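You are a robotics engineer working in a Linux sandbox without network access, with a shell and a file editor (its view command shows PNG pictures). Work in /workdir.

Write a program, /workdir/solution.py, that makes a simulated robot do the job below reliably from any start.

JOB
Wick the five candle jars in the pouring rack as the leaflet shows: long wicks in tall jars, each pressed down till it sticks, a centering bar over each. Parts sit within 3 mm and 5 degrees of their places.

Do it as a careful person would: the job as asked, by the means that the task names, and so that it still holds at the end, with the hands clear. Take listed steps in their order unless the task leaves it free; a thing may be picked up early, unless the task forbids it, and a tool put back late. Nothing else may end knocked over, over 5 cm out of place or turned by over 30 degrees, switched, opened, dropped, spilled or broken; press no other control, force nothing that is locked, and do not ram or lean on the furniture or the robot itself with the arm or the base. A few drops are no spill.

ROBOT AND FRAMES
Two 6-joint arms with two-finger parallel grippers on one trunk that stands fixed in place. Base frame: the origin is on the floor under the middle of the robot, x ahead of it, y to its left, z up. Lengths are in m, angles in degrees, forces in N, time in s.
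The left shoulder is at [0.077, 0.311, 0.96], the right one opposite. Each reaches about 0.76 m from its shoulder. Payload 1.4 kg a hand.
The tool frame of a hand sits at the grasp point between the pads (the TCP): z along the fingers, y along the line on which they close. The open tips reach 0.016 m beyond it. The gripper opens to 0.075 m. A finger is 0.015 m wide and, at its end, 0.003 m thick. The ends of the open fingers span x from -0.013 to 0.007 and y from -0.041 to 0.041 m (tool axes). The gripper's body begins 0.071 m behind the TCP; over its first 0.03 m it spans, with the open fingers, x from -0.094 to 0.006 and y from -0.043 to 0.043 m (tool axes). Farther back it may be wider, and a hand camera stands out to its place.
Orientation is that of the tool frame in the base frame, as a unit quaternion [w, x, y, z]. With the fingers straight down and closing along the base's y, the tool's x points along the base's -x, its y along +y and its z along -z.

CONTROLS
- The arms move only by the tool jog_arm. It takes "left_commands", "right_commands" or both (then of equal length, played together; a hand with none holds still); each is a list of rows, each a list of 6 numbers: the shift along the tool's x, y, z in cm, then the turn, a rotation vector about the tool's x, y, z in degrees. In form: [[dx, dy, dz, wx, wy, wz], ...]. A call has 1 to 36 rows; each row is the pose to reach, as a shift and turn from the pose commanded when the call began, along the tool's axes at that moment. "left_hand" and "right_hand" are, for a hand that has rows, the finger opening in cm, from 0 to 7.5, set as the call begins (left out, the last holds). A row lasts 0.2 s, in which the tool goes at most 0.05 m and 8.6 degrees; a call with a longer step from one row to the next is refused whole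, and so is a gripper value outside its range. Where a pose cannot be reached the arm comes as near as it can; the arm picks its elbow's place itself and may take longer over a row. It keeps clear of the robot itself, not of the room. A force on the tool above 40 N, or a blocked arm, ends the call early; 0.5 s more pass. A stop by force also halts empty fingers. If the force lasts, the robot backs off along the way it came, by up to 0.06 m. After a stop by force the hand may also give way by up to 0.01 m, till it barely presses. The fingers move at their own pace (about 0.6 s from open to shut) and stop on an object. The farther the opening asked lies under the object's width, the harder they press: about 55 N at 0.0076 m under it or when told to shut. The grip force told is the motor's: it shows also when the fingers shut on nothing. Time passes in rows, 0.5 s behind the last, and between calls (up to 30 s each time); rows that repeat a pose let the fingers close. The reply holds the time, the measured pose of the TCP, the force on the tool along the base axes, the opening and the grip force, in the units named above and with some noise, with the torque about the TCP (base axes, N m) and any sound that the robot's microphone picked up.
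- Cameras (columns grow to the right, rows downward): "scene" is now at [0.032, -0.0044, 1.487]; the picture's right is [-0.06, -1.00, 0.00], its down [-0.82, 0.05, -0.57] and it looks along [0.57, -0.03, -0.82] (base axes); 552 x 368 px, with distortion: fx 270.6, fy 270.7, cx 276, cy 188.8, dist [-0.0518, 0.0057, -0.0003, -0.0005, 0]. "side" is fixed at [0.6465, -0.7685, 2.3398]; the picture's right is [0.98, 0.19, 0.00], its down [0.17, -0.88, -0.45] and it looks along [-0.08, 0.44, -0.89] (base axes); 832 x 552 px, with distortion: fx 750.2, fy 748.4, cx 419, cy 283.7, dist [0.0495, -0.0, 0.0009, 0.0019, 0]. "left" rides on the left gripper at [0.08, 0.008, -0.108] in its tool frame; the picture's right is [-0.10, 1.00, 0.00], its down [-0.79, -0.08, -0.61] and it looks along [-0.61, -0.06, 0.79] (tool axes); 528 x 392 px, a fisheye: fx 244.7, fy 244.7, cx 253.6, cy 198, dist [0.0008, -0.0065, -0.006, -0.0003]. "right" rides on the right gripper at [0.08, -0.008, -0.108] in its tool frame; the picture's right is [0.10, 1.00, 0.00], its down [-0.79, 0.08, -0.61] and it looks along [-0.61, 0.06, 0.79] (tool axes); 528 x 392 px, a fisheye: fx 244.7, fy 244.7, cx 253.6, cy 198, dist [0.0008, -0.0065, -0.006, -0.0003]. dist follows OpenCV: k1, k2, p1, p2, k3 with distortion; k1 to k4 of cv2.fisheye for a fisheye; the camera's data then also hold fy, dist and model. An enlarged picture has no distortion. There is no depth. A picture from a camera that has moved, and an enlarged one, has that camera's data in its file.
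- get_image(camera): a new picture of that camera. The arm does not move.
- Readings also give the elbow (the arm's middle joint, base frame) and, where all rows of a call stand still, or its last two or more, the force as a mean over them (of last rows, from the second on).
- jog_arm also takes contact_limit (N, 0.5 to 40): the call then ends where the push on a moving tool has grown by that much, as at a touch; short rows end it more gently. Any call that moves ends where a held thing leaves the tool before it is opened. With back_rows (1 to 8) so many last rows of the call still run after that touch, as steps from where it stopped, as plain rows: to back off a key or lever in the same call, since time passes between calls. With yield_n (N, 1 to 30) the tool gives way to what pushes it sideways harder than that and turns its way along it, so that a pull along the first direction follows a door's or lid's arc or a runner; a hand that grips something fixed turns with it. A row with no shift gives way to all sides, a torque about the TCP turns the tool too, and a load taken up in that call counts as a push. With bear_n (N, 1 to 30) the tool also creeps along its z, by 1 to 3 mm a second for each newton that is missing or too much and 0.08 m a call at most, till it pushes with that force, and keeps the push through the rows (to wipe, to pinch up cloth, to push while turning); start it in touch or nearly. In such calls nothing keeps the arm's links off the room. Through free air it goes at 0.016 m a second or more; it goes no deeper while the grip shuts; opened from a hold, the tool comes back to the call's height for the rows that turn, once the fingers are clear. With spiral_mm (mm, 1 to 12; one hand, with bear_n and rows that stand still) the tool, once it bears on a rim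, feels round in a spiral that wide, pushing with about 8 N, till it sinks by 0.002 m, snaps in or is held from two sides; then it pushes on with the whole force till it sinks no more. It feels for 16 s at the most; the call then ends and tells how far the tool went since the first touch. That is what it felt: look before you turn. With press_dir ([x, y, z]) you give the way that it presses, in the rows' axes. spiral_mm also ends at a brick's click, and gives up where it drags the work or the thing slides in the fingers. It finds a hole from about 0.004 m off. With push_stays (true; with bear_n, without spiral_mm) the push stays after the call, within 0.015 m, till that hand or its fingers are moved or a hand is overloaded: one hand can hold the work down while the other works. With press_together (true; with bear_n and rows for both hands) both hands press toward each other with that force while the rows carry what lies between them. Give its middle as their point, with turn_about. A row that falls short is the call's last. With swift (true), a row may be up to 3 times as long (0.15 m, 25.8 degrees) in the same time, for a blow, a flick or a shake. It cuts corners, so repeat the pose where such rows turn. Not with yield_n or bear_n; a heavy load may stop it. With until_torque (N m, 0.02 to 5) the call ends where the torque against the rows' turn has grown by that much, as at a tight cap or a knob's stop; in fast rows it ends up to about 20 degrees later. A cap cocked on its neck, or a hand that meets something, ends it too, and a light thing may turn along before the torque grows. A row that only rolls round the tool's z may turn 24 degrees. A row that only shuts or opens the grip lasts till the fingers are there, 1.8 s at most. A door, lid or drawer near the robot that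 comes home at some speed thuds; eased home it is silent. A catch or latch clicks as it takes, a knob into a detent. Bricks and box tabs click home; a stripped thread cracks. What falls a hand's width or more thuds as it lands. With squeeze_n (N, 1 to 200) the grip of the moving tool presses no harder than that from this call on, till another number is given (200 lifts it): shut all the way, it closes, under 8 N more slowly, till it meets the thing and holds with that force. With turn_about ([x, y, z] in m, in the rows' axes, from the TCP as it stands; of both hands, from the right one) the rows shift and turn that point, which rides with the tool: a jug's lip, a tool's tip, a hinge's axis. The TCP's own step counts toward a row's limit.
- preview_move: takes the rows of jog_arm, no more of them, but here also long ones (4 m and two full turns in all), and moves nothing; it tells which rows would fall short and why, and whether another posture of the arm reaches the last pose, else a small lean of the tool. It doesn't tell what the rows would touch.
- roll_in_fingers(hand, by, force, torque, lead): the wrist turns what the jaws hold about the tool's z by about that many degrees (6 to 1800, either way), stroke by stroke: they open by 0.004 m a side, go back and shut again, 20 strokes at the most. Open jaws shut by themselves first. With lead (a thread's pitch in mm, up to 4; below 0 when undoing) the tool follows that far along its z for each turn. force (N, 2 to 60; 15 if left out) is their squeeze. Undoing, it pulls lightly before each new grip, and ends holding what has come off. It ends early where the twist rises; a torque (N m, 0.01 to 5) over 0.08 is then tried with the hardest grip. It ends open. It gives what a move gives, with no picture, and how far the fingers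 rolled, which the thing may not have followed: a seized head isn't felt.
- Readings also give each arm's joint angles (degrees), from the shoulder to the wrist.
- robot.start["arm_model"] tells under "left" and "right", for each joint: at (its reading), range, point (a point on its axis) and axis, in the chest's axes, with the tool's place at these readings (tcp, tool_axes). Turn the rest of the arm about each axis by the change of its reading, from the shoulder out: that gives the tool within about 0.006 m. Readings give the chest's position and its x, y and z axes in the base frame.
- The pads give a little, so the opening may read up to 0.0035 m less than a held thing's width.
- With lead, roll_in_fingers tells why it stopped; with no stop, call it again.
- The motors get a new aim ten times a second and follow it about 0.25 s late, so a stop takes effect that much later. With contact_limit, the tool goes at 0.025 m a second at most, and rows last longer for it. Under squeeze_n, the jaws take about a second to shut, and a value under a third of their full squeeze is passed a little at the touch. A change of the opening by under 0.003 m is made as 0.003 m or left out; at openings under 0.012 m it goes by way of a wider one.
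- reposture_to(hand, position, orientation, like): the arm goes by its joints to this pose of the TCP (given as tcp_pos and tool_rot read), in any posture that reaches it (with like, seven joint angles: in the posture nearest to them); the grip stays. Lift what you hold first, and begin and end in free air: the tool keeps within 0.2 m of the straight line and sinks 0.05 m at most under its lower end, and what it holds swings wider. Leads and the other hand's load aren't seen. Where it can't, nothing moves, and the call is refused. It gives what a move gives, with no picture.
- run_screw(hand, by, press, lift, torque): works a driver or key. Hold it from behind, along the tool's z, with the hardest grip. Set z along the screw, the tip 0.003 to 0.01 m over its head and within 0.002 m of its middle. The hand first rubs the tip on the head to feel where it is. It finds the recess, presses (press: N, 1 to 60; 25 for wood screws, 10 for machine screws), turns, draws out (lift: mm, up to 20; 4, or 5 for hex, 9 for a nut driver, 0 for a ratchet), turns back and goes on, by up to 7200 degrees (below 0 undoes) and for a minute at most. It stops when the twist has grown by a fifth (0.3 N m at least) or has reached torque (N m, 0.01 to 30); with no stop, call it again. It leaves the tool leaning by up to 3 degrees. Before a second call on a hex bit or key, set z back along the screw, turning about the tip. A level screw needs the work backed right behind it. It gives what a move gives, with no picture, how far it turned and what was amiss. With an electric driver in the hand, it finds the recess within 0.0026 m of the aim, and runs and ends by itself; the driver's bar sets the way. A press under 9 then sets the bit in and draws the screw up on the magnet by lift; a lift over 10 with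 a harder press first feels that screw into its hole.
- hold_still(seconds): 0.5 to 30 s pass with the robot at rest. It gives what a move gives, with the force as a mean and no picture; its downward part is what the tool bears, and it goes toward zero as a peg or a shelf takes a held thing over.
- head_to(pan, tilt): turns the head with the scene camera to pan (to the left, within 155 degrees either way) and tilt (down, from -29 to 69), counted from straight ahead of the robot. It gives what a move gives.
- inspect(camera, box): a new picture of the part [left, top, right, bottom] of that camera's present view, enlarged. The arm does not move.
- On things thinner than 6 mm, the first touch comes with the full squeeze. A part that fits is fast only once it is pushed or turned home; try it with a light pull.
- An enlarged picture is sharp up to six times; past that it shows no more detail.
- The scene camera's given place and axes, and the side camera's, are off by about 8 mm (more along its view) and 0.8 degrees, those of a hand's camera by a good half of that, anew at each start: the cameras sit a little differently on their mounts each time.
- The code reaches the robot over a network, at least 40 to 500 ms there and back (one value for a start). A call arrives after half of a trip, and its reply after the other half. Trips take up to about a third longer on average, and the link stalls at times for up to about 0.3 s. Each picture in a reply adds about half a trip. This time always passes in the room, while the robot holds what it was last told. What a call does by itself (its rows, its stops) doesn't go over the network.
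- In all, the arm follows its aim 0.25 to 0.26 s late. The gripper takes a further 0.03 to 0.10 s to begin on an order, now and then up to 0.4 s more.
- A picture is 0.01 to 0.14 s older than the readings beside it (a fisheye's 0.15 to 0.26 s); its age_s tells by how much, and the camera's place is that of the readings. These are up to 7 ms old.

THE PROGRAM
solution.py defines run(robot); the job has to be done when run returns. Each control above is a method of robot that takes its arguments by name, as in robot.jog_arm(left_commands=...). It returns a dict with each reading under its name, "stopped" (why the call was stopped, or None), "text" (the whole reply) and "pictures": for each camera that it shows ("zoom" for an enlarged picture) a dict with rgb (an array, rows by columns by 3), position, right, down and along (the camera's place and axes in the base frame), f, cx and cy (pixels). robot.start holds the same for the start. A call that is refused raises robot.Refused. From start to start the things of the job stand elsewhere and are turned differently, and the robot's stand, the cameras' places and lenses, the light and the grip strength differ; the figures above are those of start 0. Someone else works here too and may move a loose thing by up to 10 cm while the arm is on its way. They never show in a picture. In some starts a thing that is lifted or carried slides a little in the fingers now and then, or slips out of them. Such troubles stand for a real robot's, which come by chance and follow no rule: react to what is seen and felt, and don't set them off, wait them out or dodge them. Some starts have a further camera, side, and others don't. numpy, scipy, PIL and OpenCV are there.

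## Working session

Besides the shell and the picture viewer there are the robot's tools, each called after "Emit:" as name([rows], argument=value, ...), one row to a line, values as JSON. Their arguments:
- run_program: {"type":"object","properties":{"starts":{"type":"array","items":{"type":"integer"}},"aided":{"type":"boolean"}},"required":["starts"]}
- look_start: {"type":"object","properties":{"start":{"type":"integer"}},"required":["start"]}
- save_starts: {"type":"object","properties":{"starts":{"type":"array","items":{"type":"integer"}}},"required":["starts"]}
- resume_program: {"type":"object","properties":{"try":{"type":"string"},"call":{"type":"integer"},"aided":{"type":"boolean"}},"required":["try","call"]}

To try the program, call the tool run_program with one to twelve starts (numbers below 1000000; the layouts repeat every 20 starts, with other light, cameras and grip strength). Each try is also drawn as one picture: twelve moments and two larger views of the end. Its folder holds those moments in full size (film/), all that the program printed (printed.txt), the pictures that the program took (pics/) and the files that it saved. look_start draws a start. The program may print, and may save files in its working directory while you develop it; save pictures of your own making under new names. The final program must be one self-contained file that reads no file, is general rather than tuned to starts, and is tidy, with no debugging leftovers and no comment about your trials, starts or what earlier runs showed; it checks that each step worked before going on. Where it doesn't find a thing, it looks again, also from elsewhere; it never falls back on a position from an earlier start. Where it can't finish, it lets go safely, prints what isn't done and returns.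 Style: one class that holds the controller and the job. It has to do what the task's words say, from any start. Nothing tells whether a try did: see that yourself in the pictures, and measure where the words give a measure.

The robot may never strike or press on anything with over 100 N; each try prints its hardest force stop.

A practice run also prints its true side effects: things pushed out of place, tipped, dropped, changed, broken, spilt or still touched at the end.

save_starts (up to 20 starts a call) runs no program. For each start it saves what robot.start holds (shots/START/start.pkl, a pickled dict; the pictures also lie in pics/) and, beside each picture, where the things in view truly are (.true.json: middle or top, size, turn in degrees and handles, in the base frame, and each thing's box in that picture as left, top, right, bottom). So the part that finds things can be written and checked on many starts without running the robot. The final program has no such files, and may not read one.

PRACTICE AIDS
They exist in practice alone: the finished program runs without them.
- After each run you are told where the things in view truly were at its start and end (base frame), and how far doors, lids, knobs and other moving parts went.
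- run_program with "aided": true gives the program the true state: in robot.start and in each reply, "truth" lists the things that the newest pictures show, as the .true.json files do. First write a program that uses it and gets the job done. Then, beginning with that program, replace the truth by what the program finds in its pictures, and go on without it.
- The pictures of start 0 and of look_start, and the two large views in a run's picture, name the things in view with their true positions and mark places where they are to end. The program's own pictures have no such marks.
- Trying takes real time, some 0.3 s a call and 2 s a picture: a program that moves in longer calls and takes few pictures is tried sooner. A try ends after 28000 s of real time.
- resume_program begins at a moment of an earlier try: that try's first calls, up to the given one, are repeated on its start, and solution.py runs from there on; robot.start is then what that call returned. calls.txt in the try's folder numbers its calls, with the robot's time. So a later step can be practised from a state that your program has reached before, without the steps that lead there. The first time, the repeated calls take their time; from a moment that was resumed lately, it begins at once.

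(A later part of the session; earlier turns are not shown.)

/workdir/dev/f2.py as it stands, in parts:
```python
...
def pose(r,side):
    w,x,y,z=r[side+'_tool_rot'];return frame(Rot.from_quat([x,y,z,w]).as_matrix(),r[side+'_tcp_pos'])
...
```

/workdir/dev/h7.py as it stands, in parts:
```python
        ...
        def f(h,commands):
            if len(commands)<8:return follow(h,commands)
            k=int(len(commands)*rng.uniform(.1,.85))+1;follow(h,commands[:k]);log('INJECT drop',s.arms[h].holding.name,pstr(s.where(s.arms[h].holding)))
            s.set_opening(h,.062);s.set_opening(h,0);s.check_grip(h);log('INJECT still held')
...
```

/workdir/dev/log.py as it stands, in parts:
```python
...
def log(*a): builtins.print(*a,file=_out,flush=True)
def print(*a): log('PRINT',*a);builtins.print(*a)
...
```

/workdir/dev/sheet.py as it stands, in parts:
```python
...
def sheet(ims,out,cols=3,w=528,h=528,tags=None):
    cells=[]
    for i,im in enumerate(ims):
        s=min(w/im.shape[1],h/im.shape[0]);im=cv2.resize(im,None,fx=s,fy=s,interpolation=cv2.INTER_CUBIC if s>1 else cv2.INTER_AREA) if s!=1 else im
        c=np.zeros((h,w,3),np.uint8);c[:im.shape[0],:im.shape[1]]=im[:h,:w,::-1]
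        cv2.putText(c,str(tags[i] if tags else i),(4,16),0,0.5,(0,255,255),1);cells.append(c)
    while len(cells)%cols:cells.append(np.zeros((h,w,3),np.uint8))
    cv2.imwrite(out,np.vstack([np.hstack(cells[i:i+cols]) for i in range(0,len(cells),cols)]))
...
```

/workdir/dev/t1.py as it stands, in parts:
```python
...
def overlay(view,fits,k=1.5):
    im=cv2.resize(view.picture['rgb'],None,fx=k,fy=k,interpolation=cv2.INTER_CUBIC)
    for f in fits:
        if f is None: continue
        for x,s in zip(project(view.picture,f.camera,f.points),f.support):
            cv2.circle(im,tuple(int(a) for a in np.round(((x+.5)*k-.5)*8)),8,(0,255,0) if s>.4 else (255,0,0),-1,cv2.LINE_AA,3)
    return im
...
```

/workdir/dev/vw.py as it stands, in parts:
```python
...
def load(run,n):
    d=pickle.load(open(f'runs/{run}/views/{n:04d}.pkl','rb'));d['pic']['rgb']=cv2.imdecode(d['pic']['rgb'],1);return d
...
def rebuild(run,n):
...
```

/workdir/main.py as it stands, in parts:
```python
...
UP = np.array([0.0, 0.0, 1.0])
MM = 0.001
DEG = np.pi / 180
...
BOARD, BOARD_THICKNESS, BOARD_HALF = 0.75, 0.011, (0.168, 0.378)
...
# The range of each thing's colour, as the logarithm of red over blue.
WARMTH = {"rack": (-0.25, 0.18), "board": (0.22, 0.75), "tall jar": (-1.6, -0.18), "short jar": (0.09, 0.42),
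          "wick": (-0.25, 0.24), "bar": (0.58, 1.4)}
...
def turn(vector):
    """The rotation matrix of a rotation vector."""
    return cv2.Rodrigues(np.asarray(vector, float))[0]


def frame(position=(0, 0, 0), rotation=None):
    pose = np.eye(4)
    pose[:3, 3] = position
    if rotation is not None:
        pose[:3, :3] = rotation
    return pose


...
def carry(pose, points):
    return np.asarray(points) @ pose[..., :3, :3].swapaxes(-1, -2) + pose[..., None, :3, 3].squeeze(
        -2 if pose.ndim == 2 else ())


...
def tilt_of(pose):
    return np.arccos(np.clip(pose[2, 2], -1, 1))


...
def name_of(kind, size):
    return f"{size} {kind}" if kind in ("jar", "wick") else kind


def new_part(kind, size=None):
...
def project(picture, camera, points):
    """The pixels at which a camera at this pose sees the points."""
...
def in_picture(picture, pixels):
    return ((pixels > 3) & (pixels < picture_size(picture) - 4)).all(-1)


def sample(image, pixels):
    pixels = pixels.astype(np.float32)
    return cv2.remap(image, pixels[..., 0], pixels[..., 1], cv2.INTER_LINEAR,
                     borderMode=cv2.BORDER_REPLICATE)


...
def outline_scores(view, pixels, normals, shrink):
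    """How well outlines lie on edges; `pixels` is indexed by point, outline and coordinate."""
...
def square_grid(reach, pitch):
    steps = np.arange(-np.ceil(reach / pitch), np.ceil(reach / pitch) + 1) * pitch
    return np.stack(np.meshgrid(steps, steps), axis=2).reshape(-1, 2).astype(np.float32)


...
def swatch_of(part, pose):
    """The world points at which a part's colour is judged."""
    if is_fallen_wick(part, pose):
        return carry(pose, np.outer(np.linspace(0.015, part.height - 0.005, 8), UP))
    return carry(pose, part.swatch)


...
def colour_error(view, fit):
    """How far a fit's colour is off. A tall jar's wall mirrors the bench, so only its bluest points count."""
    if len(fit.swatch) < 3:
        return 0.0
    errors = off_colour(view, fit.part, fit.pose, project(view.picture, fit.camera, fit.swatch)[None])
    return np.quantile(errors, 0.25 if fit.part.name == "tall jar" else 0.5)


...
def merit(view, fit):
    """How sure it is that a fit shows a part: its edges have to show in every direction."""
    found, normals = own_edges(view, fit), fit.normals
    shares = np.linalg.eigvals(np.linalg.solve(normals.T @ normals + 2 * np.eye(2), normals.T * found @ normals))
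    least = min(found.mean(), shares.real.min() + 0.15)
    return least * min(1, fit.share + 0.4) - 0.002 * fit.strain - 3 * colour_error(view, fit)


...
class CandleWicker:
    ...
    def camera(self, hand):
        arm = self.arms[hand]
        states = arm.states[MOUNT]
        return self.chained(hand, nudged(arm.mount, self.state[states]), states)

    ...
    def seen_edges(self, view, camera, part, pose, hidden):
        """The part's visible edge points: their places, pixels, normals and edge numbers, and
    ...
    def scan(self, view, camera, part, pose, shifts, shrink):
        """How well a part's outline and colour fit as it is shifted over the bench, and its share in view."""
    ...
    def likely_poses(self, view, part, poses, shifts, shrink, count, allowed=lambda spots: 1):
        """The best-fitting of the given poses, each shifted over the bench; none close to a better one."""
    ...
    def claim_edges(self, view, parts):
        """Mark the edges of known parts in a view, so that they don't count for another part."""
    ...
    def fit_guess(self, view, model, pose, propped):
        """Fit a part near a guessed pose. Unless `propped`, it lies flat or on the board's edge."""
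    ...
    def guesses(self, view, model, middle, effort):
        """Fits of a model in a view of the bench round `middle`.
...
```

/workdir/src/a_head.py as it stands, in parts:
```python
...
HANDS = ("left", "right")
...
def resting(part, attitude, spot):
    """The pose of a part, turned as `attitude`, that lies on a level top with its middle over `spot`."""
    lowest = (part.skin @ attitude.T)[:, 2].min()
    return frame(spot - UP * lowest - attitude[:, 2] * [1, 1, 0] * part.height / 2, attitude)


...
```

```bash
cd /workdir; export OMP_NUM_THREADS=1; cat > dev/t63.py <<'E'
import sys;sys.path[:0]=['dev','.']
from vw import *
run='026_start1631'
true=frame([0.426,0.3312,0.775],turn(UP*(-4*DEG))@turn([90*DEG,0,0]))
ims=[]
for n,mid,eff in [(69,(390.1,324.6),1),(74,(485,355.5),1),(88,(390.1,324.6),1),(89,(485,355.5),1),(101,(390.1,324.6),2),(105,(485,355.5),2),(185,(485,355.5),1),(197,(485,355.5),1),(216,(485,355.5),2),(290,(485,355.5),1)]:
    w,v,d=rebuild(run,n)
    model=w.models['jar'][0];assert model.name=='short jar'
    if n==69:
        d2=load(run,291);print([ (f.pose[:3,3],f.pose[:3,2]) for _,_,f in d2['fits'] if f][:3])
    w.claim_edges(v,w.parts)
    fits=w.guesses(v,model,np.array([*mid,750])*MM,eff)
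    fits.sort(key=lambda f:-merit(v,f))
    print(n,[(np.round(carry(f.pose,UP*model.height/2)*1e3).astype(int).tolist(),round(np.degrees(tilt_of(f.pose))),round(f.quality,2),round(merit(v,f),2),round(float(colour_error(v,f)),2)) for f in fits[:4]])
    im=overlay(v,fits[:2],1.5);cv2.putText(im,str(n),(5,25),0,.9,(255,255,0),2);ims.append(im)
sheet(ims,'v/a.png',4,480,480)
E
timeout 550 python -u dev/t63.py; sed -n 2140,2152p runs/026_start1631/out.txt | cut -c1-200
```

```text
[(array([0.43, 0.33, 0.78]), array([ 1.  , -0.07, -0.02]))]
69 [([459, 379, 769], 90, np.float32(0.71), np.float64(0.51), 0.0), ([434, 382, 762], 94, np.float32(0.72), np.float64(0.5), 0.0), ([331, 380, 778], 94, np.float32(0.62), np.float64(0.5), 0.0), ([450, 331, 775], 179, np.float32(0.56), np.float64(0.47), 0.03)]
74 [([459, 260, 773], 91, np.float32(0.34), np.float64(0.33), 0.0), ([446, 304, 775], 1, np.float32(0.26), np.float64(0.25), 0.0), ([509, 342, 769], 19, np.float32(0.36), np.float64(0.24), 0.0), ([402, 345, 775], 91, np.float32(0.54), np.float64(0.24), 0.0)]
88 [([450, 322, 773], 179, np.float32(0.32), np.float64(0.29), 0.01), ([432, 276, 776], 90, np.float32(0.26), np.float64(0.23), 0.0), ([426, 178, 774], 89, np.float32(0.25), np.float64(0.22), 0.0), ([435, 276, 772], 179, np.float32(0.22), np.float64(0.2), 0.0)]
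89 [([452, 376, 759], 35, np.float32(0.41), np.float64(0.35), 0.0), ([378, 400, 780], 90, np.float32(0.43), np.float64(0.33), 0.0), ([449, 392, 774], 94, np.float32(0.37), np.float64(0.31), 0.0), ([436, 385, 782], 19, np.float32(0.31), np.float64(0.25), 0.0)]
101 [([430, 282, 816], 177, np.float32(0.35), np.float64(0.34), 0.0), ([405, 294, 818], 171, np.float32(0.34), np.float64(0.33), 0.0), ([431, 253, 775], 81, np.float32(0.58), np.float64(0.33), 0.0), ([460, 288, 768], 8, np.float32(0.3), np.float64(0.3), 0.0)]
105 [([523, 481, 775], 91, np.float32(0.61), np.float64(0.55), 0.0), ([621, 480, 804], 33, np.float32(0.56), np.float64(0.53), 0.0), ([595, 480, 819], 89, np.float32(0.67), np.float64(0.51), 0.0), ([530, 495, 805], 86, np.float32(0.6), np.float64(0.37), 0.0)]
185 [([572, 375, 763], 173, np.float32(0.31), np.float64(0.3), 0.0), ([461, 285, 774], 179, np.float32(0.27), np.float64(0.26), 0.0), ([400, 343, 771], 91, np.float32(0.32), np.float64(0.25), 0.0), ([459, 284, 775], 89, np.float32(0.25), np.float64(0.25), 0.0)]
197 [([375, 384, 779], 87, np.float32(0.53), np.float64(0.43), 0.0), ([358, 384, 775], 87, np.float32(0.52), np.float64(0.41), 0.0), ([470, 384, 775], 166, np.float32(0.44), np.float64(0.4), 0.0), ([404, 328, 774], 92, np.float32(0.48), np.float64(0.34), 0.0)]
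216 [([557, 495, 787], 96, np.float32(0.64), np.float64(0.37), 0.0), ([531, 497, 775], 84, np.float32(0.63), np.float64(0.37), 0.0), ([432, 367, 779], 168, np.float32(0.33), np.float64(0.31), 0.0), ([405, 347, 764], 172, np.float32(0.33), np.float64(0.31), 0.0)]
290 [([449, 330, 776], 91, np.float32(0.86), np.float64(0.83), 0.01), ([444, 380, 773], 94, np.float32(0.6), np.float64(0.49), 0.0), ([448, 330, 776], 178, np.float32(0.52), np.float64(0.43), 0.01), ([444, 380, 778], 11, np.float32(0.45), np.float64(0.41), 0.0)]
      rack: True q0.70/s3/v0.58 d (-0.0 -0.0 0.0) (-0.0 -0.0 -0.0) now (477.2 25.4 749.7) t0.1 y81.1
      short wick: True q0.68/s5/v1.00 d (0.0 -0.1 0.0) (-0.0 -0.0 -0.0) now (291.1 174.7 750.0) t0.0 y-15.0
  SEARCH_PATCH (485.0 355.5 750.0) ['short jar'] 1 [3349s]
  TRAVEL left (360.5 347.6 977.0) head-0 lean-30 side0 [3349s t1679]
    jog left n8  t1686 at (360.6 347.2 977.4) lag (0.5 0.0 0.8) (-0.1 -0.3 -0.5) F (1.1 0.3 0.4) w 0.075 
    view 290 left f254 grain 0.014 call 742
  look_over left (485.0 355.5 750.0) 
      rack: True q0.74/s1/v0.38 d (0.0 0.0 -0.0) (-0.0 -0.0 -0.0) now (477.2 25.4 749.7) t0.1 y81.1
    view 291 left f1147 grain 0.009 call 743
    ENTER short jar 0.73 (426.0 331.2 775.0) t90.1 y-4.0
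    view 292 left f1023 grain 0.009 call 744
    view 293 left f1114 grain 0.008 call 745
  VERIFY short jar [3371s t1686]
```

```bash
cd /workdir; export OMP_NUM_THREADS=1; cat > dev/t64.py <<'E'
import sys;sys.path[:0]=['dev','.']
from vw import *
run='026_start1631'
true=[f for _,_,f in load(run,291)['fits'] if f][0].pose
ims=[]
for n,mid,eff in [(69,(390.1,324.6),1),(74,(485,355.5),1),(88,(390.1,324.6),1),(89,(485,355.5),1),(101,(390.1,324.6),2),(105,(485,355.5),2),(174,(485,355.5),1),(185,(485,355.5),1),(197,(485,355.5),1),(216,(485,355.5),2),(280,(485,355.5),1),(290,(485,355.5),1)]:
    w,v,d=rebuild(run,n)
    model=w.models['jar'][0]
    w.claim_edges(v,w.parts);cam=w.camera(v.hand)[0]
    f=w.fit_guess(v,model,true,False)
    sh=square_grid(0.005,0.0024)
    sc,share=w.scan(v,cam,model,true,sh,3)
    seen=w.seen_edges(v,cam,model,true,None)
    raw=outline_scores(v,seen.pixels[:,None]+square_grid(3,1),seen.normals,3).max()
    poses=[resting(model, turn(UP * yaw * DEG) @ turn([90 * DEG, 0, 0]), np.array([*mid,750])*MM + [*shift, 0]) for yaw in range(0,360,15) for shift in square_grid(0.11, 0.11)]
    L=w.likely_poses(v,model,poses,square_grid(0.055,2.4*MM),3,12)
    print(n,'true q',round(f.quality,2),'merit',round(merit(v,f),2),'col',round(float(colour_error(v,f)),3),'scan',sc.max().round(2),'raw',raw.round(2),'warm',np.round(sample(v.warmth,project(v.picture,cam,swatch_of(model,true))[None])[0],2)[::4],
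      '\n    ',[(np.round(carry(p,UP*model.height/2)[:2]*1e3).astype(int).tolist(),float(w.scan(v,cam,model,p,square_grid(0.002,0.002),3)[0].max().round(2).astype(float).round(2))) for p in L])
    im=overlay(v,[f],1.5);cv2.putText(im,str(n),(5,25),0,.9,(255,255,0),2);ims.append(im)
print(model.warmth)
sheet(ims,'v/a.png',4,480,480)
E
timeout 550 python -u dev/t64.py; grep -n "warmth" src/a_head.py
```

```text
69 true q 0.87 merit 0.79 col 0.024 scan 0.41 raw 0.72 warm [0.07 0.04 0.05] 
     [([311, 380], 0.4), ([331, 377], 0.44), ([459, 380], 0.43), ([431, 380], 0.37), ([445, 373], 0.16), ([443, 329], 0.31), ([239, 243], 0.11), ([323, 391], 0.03), ([445, 389], 0.09), ([326, 234], 0.28), ([481, 375], 0.29), ([247, 358], 0.14)]
74 true q 0.78 merit 0.62 col 0.031 scan 0.26 raw 0.6 warm [0.03 0.03 0.04] 
     [([401, 348], 0.49), ([459, 258], 0.45), ([504, 286], 0.36), ([380, 348], 0.42), ([409, 241], 0.39), ([401, 327], 0.52), ([511, 300], 0.32), ([483, 234], 0.36), ([504, 241], 0.38), ([430, 246], 0.38), ([504, 380], 0.37), ([507, 317], 0.33)]
88 true q 0.75 merit 0.68 col 0.013 scan 0.28 raw 0.51 warm [0.06 0.05 0.04] 
     [([424, 270], 0.29), ([397, 171], 0.48), ([376, 171], 0.52), ([424, 176], 0.39), ([395, 272], 0.35), ([395, 293], 0.45), ([397, 334], 0.42), ([429, 193], 0.28), ([429, 159], 0.25), ([424, 207], 0.33), ([349, 253], 0.37), ([402, 193], 0.35)]
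89 true q 0.78 merit 0.59 col 0.06 scan 0.3 raw 0.52 warm [ 0.03  0.01 -0.02] 
     [([377, 210], 0.53), ([377, 415], 0.26), ([447, 391], 0.31), ([406, 246], 0.36), ([401, 198], 0.29), ([535, 487], 0.37), ([380, 358], 0.3), ([337, 410], 0.14), ([416, 267], 0.28), ([320, 401], 0.14), ([631, 487], 0.31), ([397, 375], 0.31)]
101 true q 0.75 merit 0.61 col 0.044 scan 0.24 raw 0.84 warm [0.04 0.04 0.03] 
     [([357, 162], 0.34), ([433, 265], 0.33), ([445, 394], 0.09), ([402, 353], 0.36), ([400, 159], 0.38), ([400, 379], 0.43), ([359, 380], 0.49), ([462, 284], 0.38), ([514, 263], 0.42), ([393, 289], 0.31), ([404, 181], 0.36), ([505, 289], 0.37)]
105 true q 0.79 merit 0.63 col 0.053 scan 0.3 raw 0.66 warm [0.01 0.01 0.02] 
     [([559, 482], 0.43), ([624, 480], 0.48), ([523, 480], 0.53), ([650, 480], 0.53), ([430, 382], 0.28), ([526, 501], 0.23), ([449, 329], 0.33), ([413, 410], 0.01), ([430, 399], 0.29), ([485, 274], 0.29), ([425, 341], 0.25), ([497, 497], 0.16)]
174 true q 0.79 merit 0.74 col 0.017 scan 0.28 raw 0.58 warm [ 0.04 -0.02 -0.01] 
     [([423, 250], 0.11), ([444, 327], 0.19), ([480, 250], 0.24), ([399, 265], 0.21), ([389, 365], 0.27), ([375, 207], 0.25), ([428, 324], 0.23), ([447, 368], 0.23), ([478, 365], 0.26), ([327, 363], 0.23), ([382, 250], 0.26), ([425, 363], 0.18)]
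185 true q 0.76 merit 0.67 col 0.029 scan 0.29 raw 0.65 warm [0.04 0.04 0.03] 
     [([428, 205], 0.49), ([399, 360], 0.35), ([399, 341], 0.39), ([459, 286], 0.26), ([423, 241], 0.07), ([571, 375], 0.35), ([329, 289], 0.31), ([380, 274], 0.33), ([377, 363], 0.31), ([399, 277], 0.22), ([363, 370], 0.31), ([507, 248], 0.33)]
197 true q 0.86 merit 0.78 col 0.025 scan 0.3 raw 0.71 warm [0.06 0.05 0.  ] 
     [([356, 389], 0.53), ([399, 327], 0.31), ([380, 387], 0.57), ([380, 200], 0.46), ([473, 389], 0.35), ([401, 384], 0.49), ([449, 391], 0.22), ([334, 320], 0.43), ([497, 389], 0.39), ([320, 301], 0.21), ([401, 198], 0.41), ([397, 224], 0.42)]
216 true q 0.82 merit 0.67 col 0.048 scan 0.21 raw 0.58 warm [ 0.04  0.   -0.02] 
     [([561, 482], 0.36), ([650, 480], 0.36), ([377, 212], 0.52), ([583, 482], 0.31), ([533, 480], 0.38), ([380, 243], 0.48), ([377, 190], 0.47), ([375, 312], 0.45), ([397, 279], 0.34), ([375, 336], 0.4), ([325, 329], 0.5), ([392, 229], 0.31)]
280 true q 0.74 merit 0.61 col 0.042 scan 0.29 raw 0.71 warm [0.03 0.02 0.03] 
     [([380, 296], 0.41), ([430, 212], 0.34), ([399, 360], 0.35), ([382, 327], 0.39), ([401, 253], 0.34), ([418, 253], 0.04), ([327, 360], 0.31), ([399, 343], 0.27), ([504, 248], 0.36), ([382, 360], 0.41), ([421, 234], 0.24), ([502, 267], 0.38)]
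290 true q 0.87 merit 0.85 col 0.007 scan 0.49 raw 0.81 warm [0.08 0.04 0.05] 
     [([447, 329], 0.5), ([428, 375], 0.46), ([439, 384], 0.34), ([430, 336], 0.17), ([337, 380], 0.2), ([454, 380], 0.52), ([468, 375], 0.31), ([459, 286], 0.27), ([373, 377], 0.33), ([571, 343], 0.26), ([399, 336], 0.3), ([439, 286], 0.09)]
(0.09, 0.42)
447:                           warmth=WARMTH.get(name) or WARMTH[kind], round=kind in ("jar", "wick"),
```

```bash
cd /workdir; export OMP_NUM_THREADS=1; grep -n "WARMTH" -B1 -A2 src/a_head.py | head -20; grep -n "swatch" src/a_head.py; cat > dev/t65.py <<'E'
import sys,glob,os,re;sys.path[:0]=['dev','.']
from vw import *
from collections import defaultdict
out=[]
for r in sorted(glob.glob('runs/02[0136]_start*')):
    run=r[5:]
    if not os.path.exists(r+'/views'):continue
    files=sorted(glob.glob(r+'/views/*.pkl'))
    acc=defaultdict(list)
    for fn in files[:140]:
        d=pickle.load(open(fn,'rb'))
        fs=[f for _,_,f in d['fits'] if f is not None and f.quality>0.66 and f.share>0.5]
        names=[(a,b) for a,b,f in d['fits'] if f is not None and f.quality>0.66 and f.share>0.5]
        if not fs:continue
        im=np.log(cv2.GaussianBlur(cv2.imdecode(d['pic']['rgb'],1).astype(np.float32),(0,0),.8)+20);wm=im[...,0]-im[...,2]
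        d['pic']['rgb']=im
        for (a,b),f in zip(names,fs):
            nm=f'{a} {b}' if isinstance(a,str) else str(a)
            if 'rack' in nm:
                pts=carry(f.pose,np.array([[x,y,0] for x in np.linspace(-.15,.15,13) for y in (0.06,0.08,.1)]))
                pts2=carry(f.pose,np.array([[x,-y,0] for x in np.linspace(-.15,.15,13) for y in (0.06,0.08,.1)]))
                pts=pts if pts[:,0].mean()<pts2[:,0].mean() else pts2
                px=project(d['pic'],f.camera,pts);px=px[in_picture(d['pic'],px)]
                if len(px)>10:acc[d['hand'],'board'].append(np.median(sample(wm,px[None])))
            elif hasattr(f,'swatch') and len(f.swatch)>3:
                acc[d['hand'],nm+(' L' if 60*DEG<tilt_of(f.pose)<120*DEG else '')].append(np.median(sample(wm,project(d['pic'],f.camera,f.swatch)[None])))
    for h in HANDS:
        row={k[1]:(round(float(np.median(v)),2),len(v)) for k,v in acc.items() if k[0]==h}
        out.append((run,h,row));print(run,h,row,flush=True)
pickle.dump(out,open('/tmp/warm.pkl','wb'))
E
timeout 550 python -u dev/t65.py | head -12
```

```text
51-# The range of each thing's colour, as the logarithm of red over blue.
52:WARMTH = {"rack": (-0.25, 0.18), "board": (0.22, 0.75), "tall jar": (-1.6, -0.18), "short jar": (0.09, 0.42),
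53-          "wick": (-0.25, 0.24), "bar": (0.58, 1.4)}
54-FAIR_FIT, SURE_FIT = 0.5, 0.75          # shares of a model's edges found in a picture
--
446-                           skin=surface_points(kind, height), swatch=colour_points(kind, height),
447:                           warmth=WARMTH.get(name) or WARMTH[kind], round=kind in ("jar", "wick"),
448-                           weight=JAR_WEIGHT[size] if kind == "jar" else 0.0)
449-    part.grips = grips(part) if kind in KINDS else []
446:                           skin=surface_points(kind, height), swatch=colour_points(kind, height),Traceback (most recent call last):
  File "/workdir/dev/t65.py", line 12, in <module>
    fs=[f for _,_,f in d['fits'] if f is not None and f.quality>0.66 and f.share>0.5]
                                                                         ^^^^^^^
AttributeError: 'types.SimpleNamespace' object has no attribute 'share'
```

```bash
cd /workdir; export OMP_NUM_THREADS=1; cat dev/log.py | head -120; grep -n "def colour_points" -A16 src/a_head.py
```

```text
# ---- dev logging
import pickle, time, builtins, traceback, os
np.set_printoptions(precision=2,suppress=True,linewidth=220)
_out=open('out.txt','w');_t0=time.time();_n=[0,0];os.makedirs('views',exist_ok=True);os.makedirs('ck',exist_ok=True);_cur=[None,[]]
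DEV_FAILS,DEV_TIME=12,9000
def log(*a): builtins.print(*a,file=_out,flush=True)
def print(*a): log('PRINT',*a);builtins.print(*a)
def f1(v):return '('+' '.join(f'{x:.1f}' for x in v)+')'
def pstr(T): return f"{f1(T[:3,3]*1000)} t{tilt_of(T)/DEG:.1f} y{yaw_of(T)/DEG:.1f}"
def tstr(T):
    x=-T[:3,0];return f"{f1(T[:3,3]*1000)} head{np.arctan2(T[0,1]*-1,T[1,1])/DEG:.0f} lean{np.arcsin(T[2,0])/DEG:.0f} side{np.arcsin(T[2,1])/DEG:.0f}"
def _flush():
    v,fits=_cur
    if v is not None:
        p=dict(v.picture);p['rgb']=cv2.imencode('.jpg',p['rgb'],[1,96,cv2.IMWRITE_JPEG_SAMPLING_FACTOR,cv2.IMWRITE_JPEG_SAMPLING_FACTOR_444])[1]
        pickle.dump(dict(pic=p,hand=v.hand,fits=fits,snap=v.snap,note=getattr(v,'note',None)),open(f'views/{v.n:04d}.pkl','wb'))
    _cur[:]=[None,[]]
def slim(f):return SimpleNamespace(pose=f.pose,camera=f.camera,points=f.points.astype(np.float32),support=f.support.astype(np.float32),quality=f.quality)
def wrap(name):
    def deco(f):
        old=getattr(CandleWicker,name);setattr(CandleWicker,name,lambda s,*a,**k:f(old,s,*a,**k))
    return deco
def snap(s):
    return dict(state=s.state.copy(),cov=s.covariance.astype(np.float32),parts=[(p.kind,p.size,p.pose,(p.parent if p.parent is None or isinstance(p.parent,str) else ([i for i,q in enumerate(s.parts) if q is p.parent]+[None])[0]),p.states,False,p.play) for p in s.parts],arms={h:(a.reading,a.opening) for h,a in s.arms.items()})
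@wrap('new_view')
def _(old,s,hand,picture):
    _flush();v=old(s,hand,picture);_n[1]+=1;v.n=_n[1];v.snap=snap(s);_cur[0]=v;log(f"    view {v.n} {hand} f{picture['f']:.0f} grain {v.grain:.3f} call {s.robot.n}");return v
@wrap('track')
def _(old,s,view,part,*a,**k):
    T=s.where(part);rec=[];m=s.match
    def mm(*x):
        f=m(*x);rec.append(f);return f
    s.match=mm
    try:r=old(s,view,part,*a,**k)
    finally:del s.match
    d=twist_between(T,s.where(part))
    for f in rec:
        if f is not None and view is _cur[0]:_cur[1].append((part.kind,part.size,slim(f)))
    if r is not None or part.parent is not None or a or k:log(f"      {part.name}: {r}",' '.join('-' if f is None else f'q{f.quality:.2f}/s{f.strain:.0f}/v{f.share:.2f}' for f in rec),'d',f1(d[:3]*1000),f1(d[3:]/DEG),'now',pstr(s.where(part)))
    return r
@wrap('jog')
def _(old,s,hand,commands,**k):
    r=old(s,hand,commands,**k);a=s.arms[hand];d=twist_between(commands[-1],a.reading);R=s.reply
    log(f"    jog {hand} n{len(commands)} {k or ''} t{R['clock']:.0f} at",f1(s.where(hand)[:3,3]*1000),'lag',f1(d[:3]*1000),f1(d[3:]/DEG),'F',f1(R[hand+'_contact_force']),'w',R[hand+'_width'],'STOPPED '+r if r else '')
    extra=[l for l in R['text'].split('\n') if l.strip() and not l.startswith(('clock','left','right','chest','head pan')) and 'stops so far' not in l]
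    if extra:log('       TEXT',' | '.join(extra)[:400])
    return r
@wrap('steer')
def _(old,s,hand,tool,*a,**k):
    r=old(s,hand,tool,*a,**k);d=twist_between(tool,s.where(hand));log('      err',f1(d[:3]*1000),f1(d[3:]/DEG),'push',*a[:1],'trim',f1(s.arms[hand].trim[:3]*1000));return r
def _short(x):
    if isinstance(x,(str,int,bool,np.bool_)):return str(x)
    if isinstance(x,float):return f'{x:.4f}'
    if isinstance(x,np.ndarray) and x.shape==(4,4):return tstr(x) if x[2,2]<-.1 else pstr(x)
    if hasattr(x,'eyes'):return x.part.name+f' rise {x.rise*1000:.1f}'
    return getattr(x,'name','')
for _name in('travel','park','pick','release','put_down','insert','post_watch','study_rack','lift','bring','sink','bear_down','press_home','seat_part','sticks','check_station','lose','register','trace_fall','empty_hand','confirm','fill','spot_rack','find_board',"verify","forget","check_way_up",'calibrate_camera','back_off'):
    def _mk(name):
        @wrap(name)
        def _(old,s,*a,**k):
            log(('' if name in('fill','check_station') else '  ')+name.upper(),*map(_short,a),f'[{time.time()-_t0:.0f}s t{s.reply["clock"]:.0f}]');r=old(s,*a,**k)
            if name in('sink','sticks','seat_part','press_home'):log('  ->',name,r,f'risen {s.risen(a[0])*1000:.1f}')
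            elif name in('pick','check_station','confirm','calibrate_camera'):log('  ->',name,r)
            elif name=='spot_rack':log('  ->',name,r,r and pstr(s.where(s.rack)))
            elif name=='find_board':log('  ->',name,r,r and pstr(s.where(s.board)))
            return r
    _mk(_name)
@wrap('note_slide')
def _(old,s,task,*a):
    r=old(s,task,*a)
    if r>0:log(f'    slid {r*1000:.1f}')
    return r
@wrap('plan_move')
def _(old,s,*a):
    t=time.time();m=old(s,*a);log(f'  PLAN {m.hand} {m.part.name} at',pstr(s.where(m.part)),f'cost {m.cost:.1f} width {m.width*1000:.0f} tool',tstr(m.tool),'stop '+pstr(m.stop) if m.stop is not None else '',f'{time.time()-t:.0f}s');return m
@wrap('sits_well')
def _(old,s,part,station):
    r=old(s,part,station);log('  SITS',part.name,station,r,s.seat_error(part,station)/[MM,DEG]);return r
@wrap('note_failure')
def _(old,s,step,error,*a):
    log('FAILURE',step,repr(error),' < '.join(f'{f.name}:{f.lineno}' for f in traceback.extract_tb(error.__traceback__)[::-1] if f.name not in('_','<lambda>')));return old(s,step,error,*a)
def arms_report(s):
    for h in HANDS:x=s.state[s.arms[h].states];log(h,x[:10]/DEG,x[10:13]/MM,x[13:16]/DEG,x[TIP]/MM,x[MOUNT]*np.repeat([1000,57.3],3))
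class Proxy:
    def __init__(s,r):s._r=r;s.start=r.start;s.Refused=r.Refused;s.n=0;s.spent=Counter()
    def __getattr__(s,k):
        f=getattr(s._r,k)
        def g(*a,**kw):
            s.n+=1;t=time.time();r=f(*a,**kw);s.spent[k]+=time.time()-t
            if r.get('truth') and r.get('pictures'):
                s.truth=r['truth'];pickle.dump((s.n,r['truth']),open('truth.pkl','ab'))
            return r
        return g
def checkpoint(s,tag,**extra):
    r=s.robot;s.robot=None;rep=s.reply;s.reply={k:v for k,v in rep.items() if k not in('pictures','truth')}
    pickle.dump((s.__dict__,extra,r.n),open(f'ck/{tag}.pkl','wb'));s.robot=r;s.reply=rep;log('CHECKPOINT',tag,'call',r.n)
def restore(robot,path):
    d,extra,n=pickle.load(open(path,'rb'));s=CandleWicker(SimpleNamespace(start=pickle.load(open('start.pkl','rb'))));models=s.models;s.__dict__.update(d);s.models=models;s.robot=Proxy(robot);s.robot.n=n
    for p in s.parts:p.grips=grips(p) if p.kind in KINDS else []
    return s,extra
@wrap('put_right')
def _(old,s):
    checkpoint(s,str(s.robot.n))
    if sum(s.failures.values())>DEV_FAILS or time.time()-_t0>DEV_TIME:raise KeyError('dev cap')
    return old(s)
@wrap('survey')
def _(old,s):
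    if getattr(s,'resumed',False):return
    old(s);arms_report(s)
    for p in s.parts:log(p.name,pstr(s.where(p)),getattr(p,"sure",""))
    checkpoint(s,'survey')
@wrap('search_patch')
def _(old,s,middle,models,effort):
    log('  SEARCH_PATCH',f1(middle*1000),[m.name for m in models],effort,f'[{time.time()-_t0:.0f}s]');return old(s,middle,models,effort)
@wrap('look_over')
def _(old,s,hand,middle,*a):
    v=old(s,hand,middle,*a);log('  look_over',hand,f1(middle*1000),'none' if v is None else '')
    if v is not None:v.note=middle
    return v
422:def colour_points(kind, height):
423-    """Points at which a part shows its own colour from any side."""
424-    if kind == "jar":
425-        return np.vstack([circle_edge(0.016, z, 4)[:, :3] for z in np.linspace(0.008, height - 0.005, 3)])
426-    if kind == "wick":
427-        return circle_edge(0.006, TAB_THICKNESS, 8)[:, :3]
428-    if kind == "board":         # just inside its rim, where a board that is taken to lie elsewhere would not show
429-        half = np.array(BOARD_HALF) - 0.008
430-        return np.vstack([edge[:, :3] for edge in block_edges((*-half, 0), (*half, 1), 0.03) if not edge[:, 2].any()])
431-    (length, width), z = {"bar": (BAR_HALF, 0.009), "rack": (RACK_HALF, RACK_PLATE)}[kind]
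432-    return np.array([(x * length, y * width, z) for x in np.linspace(-0.85, 0.85, 6) for y in (-0.5, 0.5)])
433-
434-
435-def name_of(kind, size):
436-    return f"{size} {kind}" if kind in ("jar", "wick") else kind
437-
438-
```

```bash
cd /workdir; export OMP_NUM_THREADS=1; cat > dev/t65.py <<'E'
import sys,glob,os,re;sys.path[:0]=['dev','.']
from vw import *
from collections import defaultdict
out=[];M={}
def model(k,s):
    if (k,s) not in M:M[k,s]=new_part(k,s)
    return M[k,s]
runs=sorted(glob.glob('runs/02[0136]_start*'))[int(sys.argv[1])::2]
for r in runs:
    run=r[5:]
    if not os.path.exists(r+'/views'):continue
    files=sorted(glob.glob(r+'/views/*.pkl'))
    acc=defaultdict(list)
    for fn in files[:130]:
        d=pickle.load(open(fn,'rb'))
        fs=[(a,b,f) for a,b,f in d['fits'] if f is not None and f.quality>0.64 and len(f.points)>30]
        if not fs:continue
        im=np.log(cv2.GaussianBlur(cv2.imdecode(d['pic']['rgb'],1).astype(np.float32),(0,0),.8)+20);wm=im[...,0]-im[...,2]
        d['pic']['rgb']=im
        held={(p[0],p[1]) for p in d['snap']['parts'] if p[3] is not None}
        board=[p[2] for p in d['snap']['parts'] if p[0]=='board']
        if board and d['note'] is not None and d['pic']['f']<400:
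            px=project(d['pic'],fs[0][2].camera,carry(board[0],np.c_[square_grid(.9,.1)*BOARD_HALF,np.zeros(19*19)]))
            px=px[in_picture(d['pic'],px)]
            if len(px)>40:acc[d['hand'],'board'].append(np.median(sample(wm,px[None])))
        for a,b,f in fs:
            if (a,b) in held:continue
            px=project(d['pic'],f.camera,carry(f.pose,model(a,b).swatch));px=px[in_picture(d['pic'],px)]
            if len(px)>3:acc[d['hand'],name_of(a,b)+(' L' if 60*DEG<tilt_of(f.pose)<120*DEG else '')].append(np.median(sample(wm,px[None])))
    for h in HANDS:
        out.append((run,h,{k[1]:v for k,v in acc.items() if k[0]==h}))
pickle.dump(out,open(f'/tmp/warm{sys.argv[1]}.pkl','wb'))
E
timeout 550 python -u dev/t65.py 0 & timeout 550 python -u dev/t65.py 1; wait
python - <<'E'
import pickle,numpy as np
o=sum((pickle.load(open(f'/tmp/warm{i}.pkl','rb')) for i in (0,1)),[])
o=[x for x in o if 'board' in x[2]]
o.sort(key=lambda x:np.median(x[2]['board']))
ks=['board','rack','short jar','short jar L','tall jar','short wick','bar']
print(ks)
for r,h,d in o:
    print(r,h[0],' '.join((f"{np.median(d[k]):5.2f}±{np.std(d[k]):.2f}" if k in d else ' '*10) for k in ks))
E
```

```text
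Traceback (most recent call last):
  File "/workdir/dev/t65.py", line 28, in <module>
    px=project(d['pic'],f.camera,carry(f.pose,model(a,b).swatch));px=px[in_picture(d['pic'],px)]
                                              ~~~~~^^^^^
  File "/workdir/dev/t65.py", line 6, in model
    if (k,s) not in M:M[k,s]=new_part(k,s)
                             ~~~~~~~~^^^^^
  File "/workdir/main.py", line 440, in new_part
    height = {"jar": JAR_HEIGHT.get(size), "wick": WICK_HEIGHT.get(size),
             ~~~~~~~~~~~~~~~~~~~~~~~~~~~~~~~~~~~~~~~~~~~~~~~~~~~~~~~~~~~~
KeyError: 'fingers'
Traceback (most recent call last):
  File "/workdir/dev/t65.py", line 28, in <module>
    px=project(d['pic'],f.camera,carry(f.pose,model(a,b).swatch));px=px[in_picture(d['pic'],px)]
                                              ~~~~~^^^^^
  File "/workdir/dev/t65.py", line 6, in model
    if (k,s) not in M:M[k,s]=new_part(k,s)
                             ~~~~~~~~^^^^^
  File "/workdir/main.py", line 440, in new_part
    height = {"jar": JAR_HEIGHT.get(size), "wick": WICK_HEIGHT.get(size),
             ~~~~~~~~~~~~~~~~~~~~~~~~~~~~~~~~~~~~~~~~~~~~~~~~~~~~~~~~~~~~
KeyError: 'fingers'
Traceback (most recent call last):
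  File "<stdin>", line 2, in <module>
  File "<stdin>", line 2, in <genexpr>
FileNotFoundError: [Errno 2] No such file or directory: '/tmp/warm0.pkl'
```

```bash
cd /workdir; export OMP_NUM_THREADS=1; sed -i "s/if f is not None and f.quality>0.64/if a!='fingers' and f is not None and f.quality>0.64/" dev/t65.py
timeout 550 python -u dev/t65.py 0 & timeout 550 python -u dev/t65.py 1; wait
cat > dev/t66.py <<'E'
import pickle,numpy as np
o=sum((pickle.load(open(f'/tmp/warm{i}.pkl','rb')) for i in (0,1)),[])
o=[x for x in o if 'board' in x[2]]
o.sort(key=lambda x:np.median(x[2]['board']))
ks=['board','rack','short jar','short jar L','tall jar','short wick','bar']
print(ks)
for r,h,d in o:
    print(r[4:].replace('start',''),h[0],' '.join((f"{np.median(d[k]):5.2f}/{np.std(d[k])*100:02.0f}" if k in d else ' '*8) for k in ks))
E
python dev/t66.py
```

```text
['board', 'rack', 'short jar', 'short jar L', 'tall jar', 'short wick', 'bar']
943 l  0.16/02 -0.15/08  0.06/04          -0.66/14 -0.17/03         
663 l  0.20/01 -0.15/05  0.11/04          -0.68/12 -0.11/02         
1541 r  0.23/03 -0.13/05  0.18/01                   -0.10/04  0.78/07
1033 l  0.25/00 -0.13/06  0.15/02          -0.69/09 -0.09/18         
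750 r  0.26/05 -0.07/09  0.23/00          -0.52/09  0.09/00  0.70/11
1631 l  0.26/06 -0.10/02  0.18/02          -0.73/23 -0.06/02         
799 r  0.28/03 -0.06/05  0.15/01          -0.31/11 -0.05/01  0.81/05
684 r  0.28/03 -0.05/09  0.27/00          -0.43/00 -0.04/01  0.79/12
943 r  0.28/04 -0.06/02  0.26/00          -0.40/00 -0.03/02  0.80/12
726 r  0.28/03 -0.07/05  0.11/00          -0.63/04 -0.06/01  0.81/09
663 r  0.28/02 -0.03/06  0.26/00          -0.39/00 -0.04/00  0.76/11
1344 r  0.29/02 -0.06/05  0.25/00          -0.46/04 -0.05/02  0.80/07
776 r  0.29/03 -0.04/05  0.22/03          -0.53/03  0.09/08  0.84/09
1390 r  0.29/02 -0.06/09  0.26/00          -0.43/00           0.74/12
812 l  0.29/01 -0.06/05  0.19/03          -0.71/13 -0.04/13  0.88/06
1673 r  0.29/03 -0.05/03  0.29/00          -0.40/00 -0.02/00  0.77/08
1587 r  0.30/03 -0.07/02  0.21/02                   -0.03/05  0.87/08
1716 l  0.30/01 -0.07/01  0.18/04          -0.76/25 -0.03/02  0.81/00
1631 r  0.30/03 -0.06/03  0.28/00                   -0.02/01  0.84/10
812 r  0.31/02 -0.04/03  0.24/00          -0.47/00  0.12/12  0.86/10
918 r  0.31/00 -0.08/08  0.19/01          -0.36/16 -0.04/02  0.85/07
1122 r  0.31/02 -0.07/07  0.25/04          -1.06/02 -0.03/05  0.85/06
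642 r  0.31/04 -0.04/03  0.28/02          -0.65/15  0.01/03  0.86/10
705 l  0.31/01 -0.06/13  0.18/02          -0.62/16 -0.02/07         
905 r  0.31/02 -0.03/02  0.30/00          -0.49/01 -0.02/01  0.89/10
1673 l  0.31/01 -0.04/06  0.23/02          -0.59/21 -0.00/02         
1434 r  0.31/02 -0.02/11  0.24/02                   -0.05/00  0.88/13
1122 r  0.32/03 -0.07/13  0.26/02          -1.07/06 -0.03/04  0.85/07
994 l  0.32/01 -0.03/04  0.21/02          -0.54/10 -0.01/02         
1518 l  0.32/01 -0.02/11  0.23/03          -0.51/17 -0.00/01         
905 l  0.32/01 -0.05/11  0.18/02          -0.65/19 -0.01/02         
1695 l  0.32/01 -0.06/06  0.20/02          -0.69/24  0.01/15  0.86/00
994 r  0.32/01 -0.00/09  0.26/03          -0.51/00 -0.00/04  0.84/13
1652 r  0.32/03  0.03/08  0.30/00          -0.39/00  0.02/00  0.87/07
1525 l  0.33/02 -0.05/00  0.20/02          -0.70/21 -0.01/02         
1652 l  0.33/01 -0.04/10  0.21/03          -0.69/21  0.00/01  0.84/02
776 l  0.33/01 -0.06/01  0.21/01          -0.61/21 -0.01/03  0.87/00
1609 l  0.33/05 -0.02/04  0.22/03          -0.72/22  0.02/03         
642 r  0.33/02 -0.04/03  0.29/03          -1.01/31  0.00/02  0.86/08
1365 r  0.33/03 -0.03/02  0.29/00          -0.55/03  0.00/01  0.87/09
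705 r  0.33/01 -0.03/03  0.30/00          -0.54/01  0.01/11  0.86/06
827 l  0.33/00 -0.04/12  0.20/02          -0.73/18 -0.02/01  0.92/00
1609 r  0.33/04 -0.02/10  0.31/00                    0.01/02  0.83/11
1062 r  0.33/02 -0.04/13  0.30/04          -1.05/30 -0.00/02  0.87/07
1518 r  0.33/03 -0.03/07  0.28/03          -0.32/07  0.01/01  0.87/08
848 l  0.34/01 -0.05/01  0.23/02          -0.67/13 -0.01/02  0.88/03
971 r  0.34/03 -0.00/05  0.30/00          -0.48/00 -0.00/05  0.88/10
1323 r  0.34/02 -0.01/04  0.30/00          -0.45/00 -0.01/02  0.87/10
1541 l  0.34/01 -0.03/05  0.21/00          -0.71/12  0.01/02         
936 r  0.34/01 -0.02/04  0.28/04          -0.51/00  0.01/01  0.92/05
1033 r  0.34/02 -0.01/08  0.32/00          -0.34/00  0.02/04  0.82/07
848 r  0.34/03 -0.04/03  0.32/00          -0.45/01  0.07/01  0.89/11
1048 r  0.35/03 -0.02/00                                      0.89/12
936 l  0.35/01 -0.02/04  0.22/01          -0.76/20  0.02/10  0.90/00
1062 l  0.35/01 -0.03/04  0.22/02          -0.94/11  0.04/07         
1564 l  0.35/02 -0.03/06  0.24/02          -0.73/15  0.01/01  0.93/00
1716 r  0.35/00  0.01/05  0.29/04                    0.01/00  0.93/05
1390 l  0.35/00 -0.03/04  0.24/03          -0.60/11  0.01/02  0.83/03
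964 l  0.35/00 -0.04/14  0.18/04          -0.69/18  0.01/35  0.92/00
1695 r  0.35/03 -0.01/03  0.23/02          -0.31/12  0.02/03  0.90/10
1525 r  0.36/03 -0.01/03  0.34/00                    0.04/04  0.91/09
799 l  0.36/01 -0.02/03  0.21/01          -0.65/23  0.03/12         
1122 l  0.36/04 -0.02/04  0.23/02          -0.70/09  0.02/32         
1122 l  0.36/00 -0.02/04  0.23/01          -0.92/13  0.02/40         
971 l  0.36/01 -0.02/03  0.26/02          -0.57/16  0.03/01         
1323 l  0.36/01 -0.01/05  0.26/04          -0.63/13  0.03/01         
1456 l  0.36/01 -0.02/03  0.24/01  0.15/01 -0.80/24  0.03/00         
1456 r  0.36/00 -0.01/03  0.26/02                    0.02/00  0.95/06
1564 r  0.36/02  0.02/06  0.34/00          -0.28/00  0.01/00  0.89/08
1478 r  0.37/01 -0.01/08  0.26/01                    0.02/00  0.93/08
1344 l  0.37/00 -0.02/18  0.20/06          -0.72/17  0.03/00  0.94/00
1478 l  0.37/00 -0.01/02  0.24/02          -0.54/24  0.03/02         
1010 r  0.37/03  0.03/08  0.34/00          -0.49/02  0.05/02  0.79/11
750 l  0.38/01  0.01/04  0.31/05          -0.52/16  0.05/01  0.82/04
1275 r  0.38/03  0.03/04  0.28/01          -0.30/14  0.04/02  0.92/10
918 l  0.38/00 -0.00/04  0.23/02          -0.70/22  0.04/07         
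1413 l  0.38/01  0.02/04  0.27/02          -0.60/12  0.04/01         
1048 l  0.38/02 -0.00/01  0.27/02          -0.54/21  0.05/01  0.95/00
1434 l  0.39/01  0.02/04  0.25/02          -0.45/27  0.05/02         
726 l  0.39/01  0.04/04  0.31/02          -0.58/12  0.06/01         
642 l  0.39/00  0.02/02  0.26/02          -0.86/16  0.07/03         
1502 r  0.39/02  0.01/08  0.35/04          -0.97/06  0.05/05  0.94/06
827 r  0.40/00  0.02/01  0.29/01          -0.32/16  0.05/00  0.95/04
642 l  0.40/01  0.02/01  0.27/02          -0.73/13  0.07/02         
1502 l  0.40/02  0.03/05  0.27/01          -0.67/13  0.08/31         
1010 l  0.40/01  0.03/04  0.27/03          -0.47/09  0.07/01  0.89/02
861 l  0.40/00  0.02/04  0.27/01          -0.59/15  0.06/08         
1413 r  0.41/02  0.03/11  0.36/00                    0.07/00  0.90/08
1275 l  0.42/01  0.04/06  0.31/02          -0.68/18  0.10/02  0.90/00
1587 l  0.42/01  0.04/01  0.31/02          -0.62/21  0.08/02  1.00/02
861 r  0.42/00  0.04/05  0.35/03          -0.41/07  0.07/04  0.98/04
684 l  0.44/01  0.05/11  0.33/02          -0.54/09  0.11/02         
1365 l  0.49/00  0.11/06  0.35/03          -0.46/18  0.16/01         
964 r  0.51/02  0.15/09  0.48/00          -0.29/00  0.18/05  1.01/06
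```

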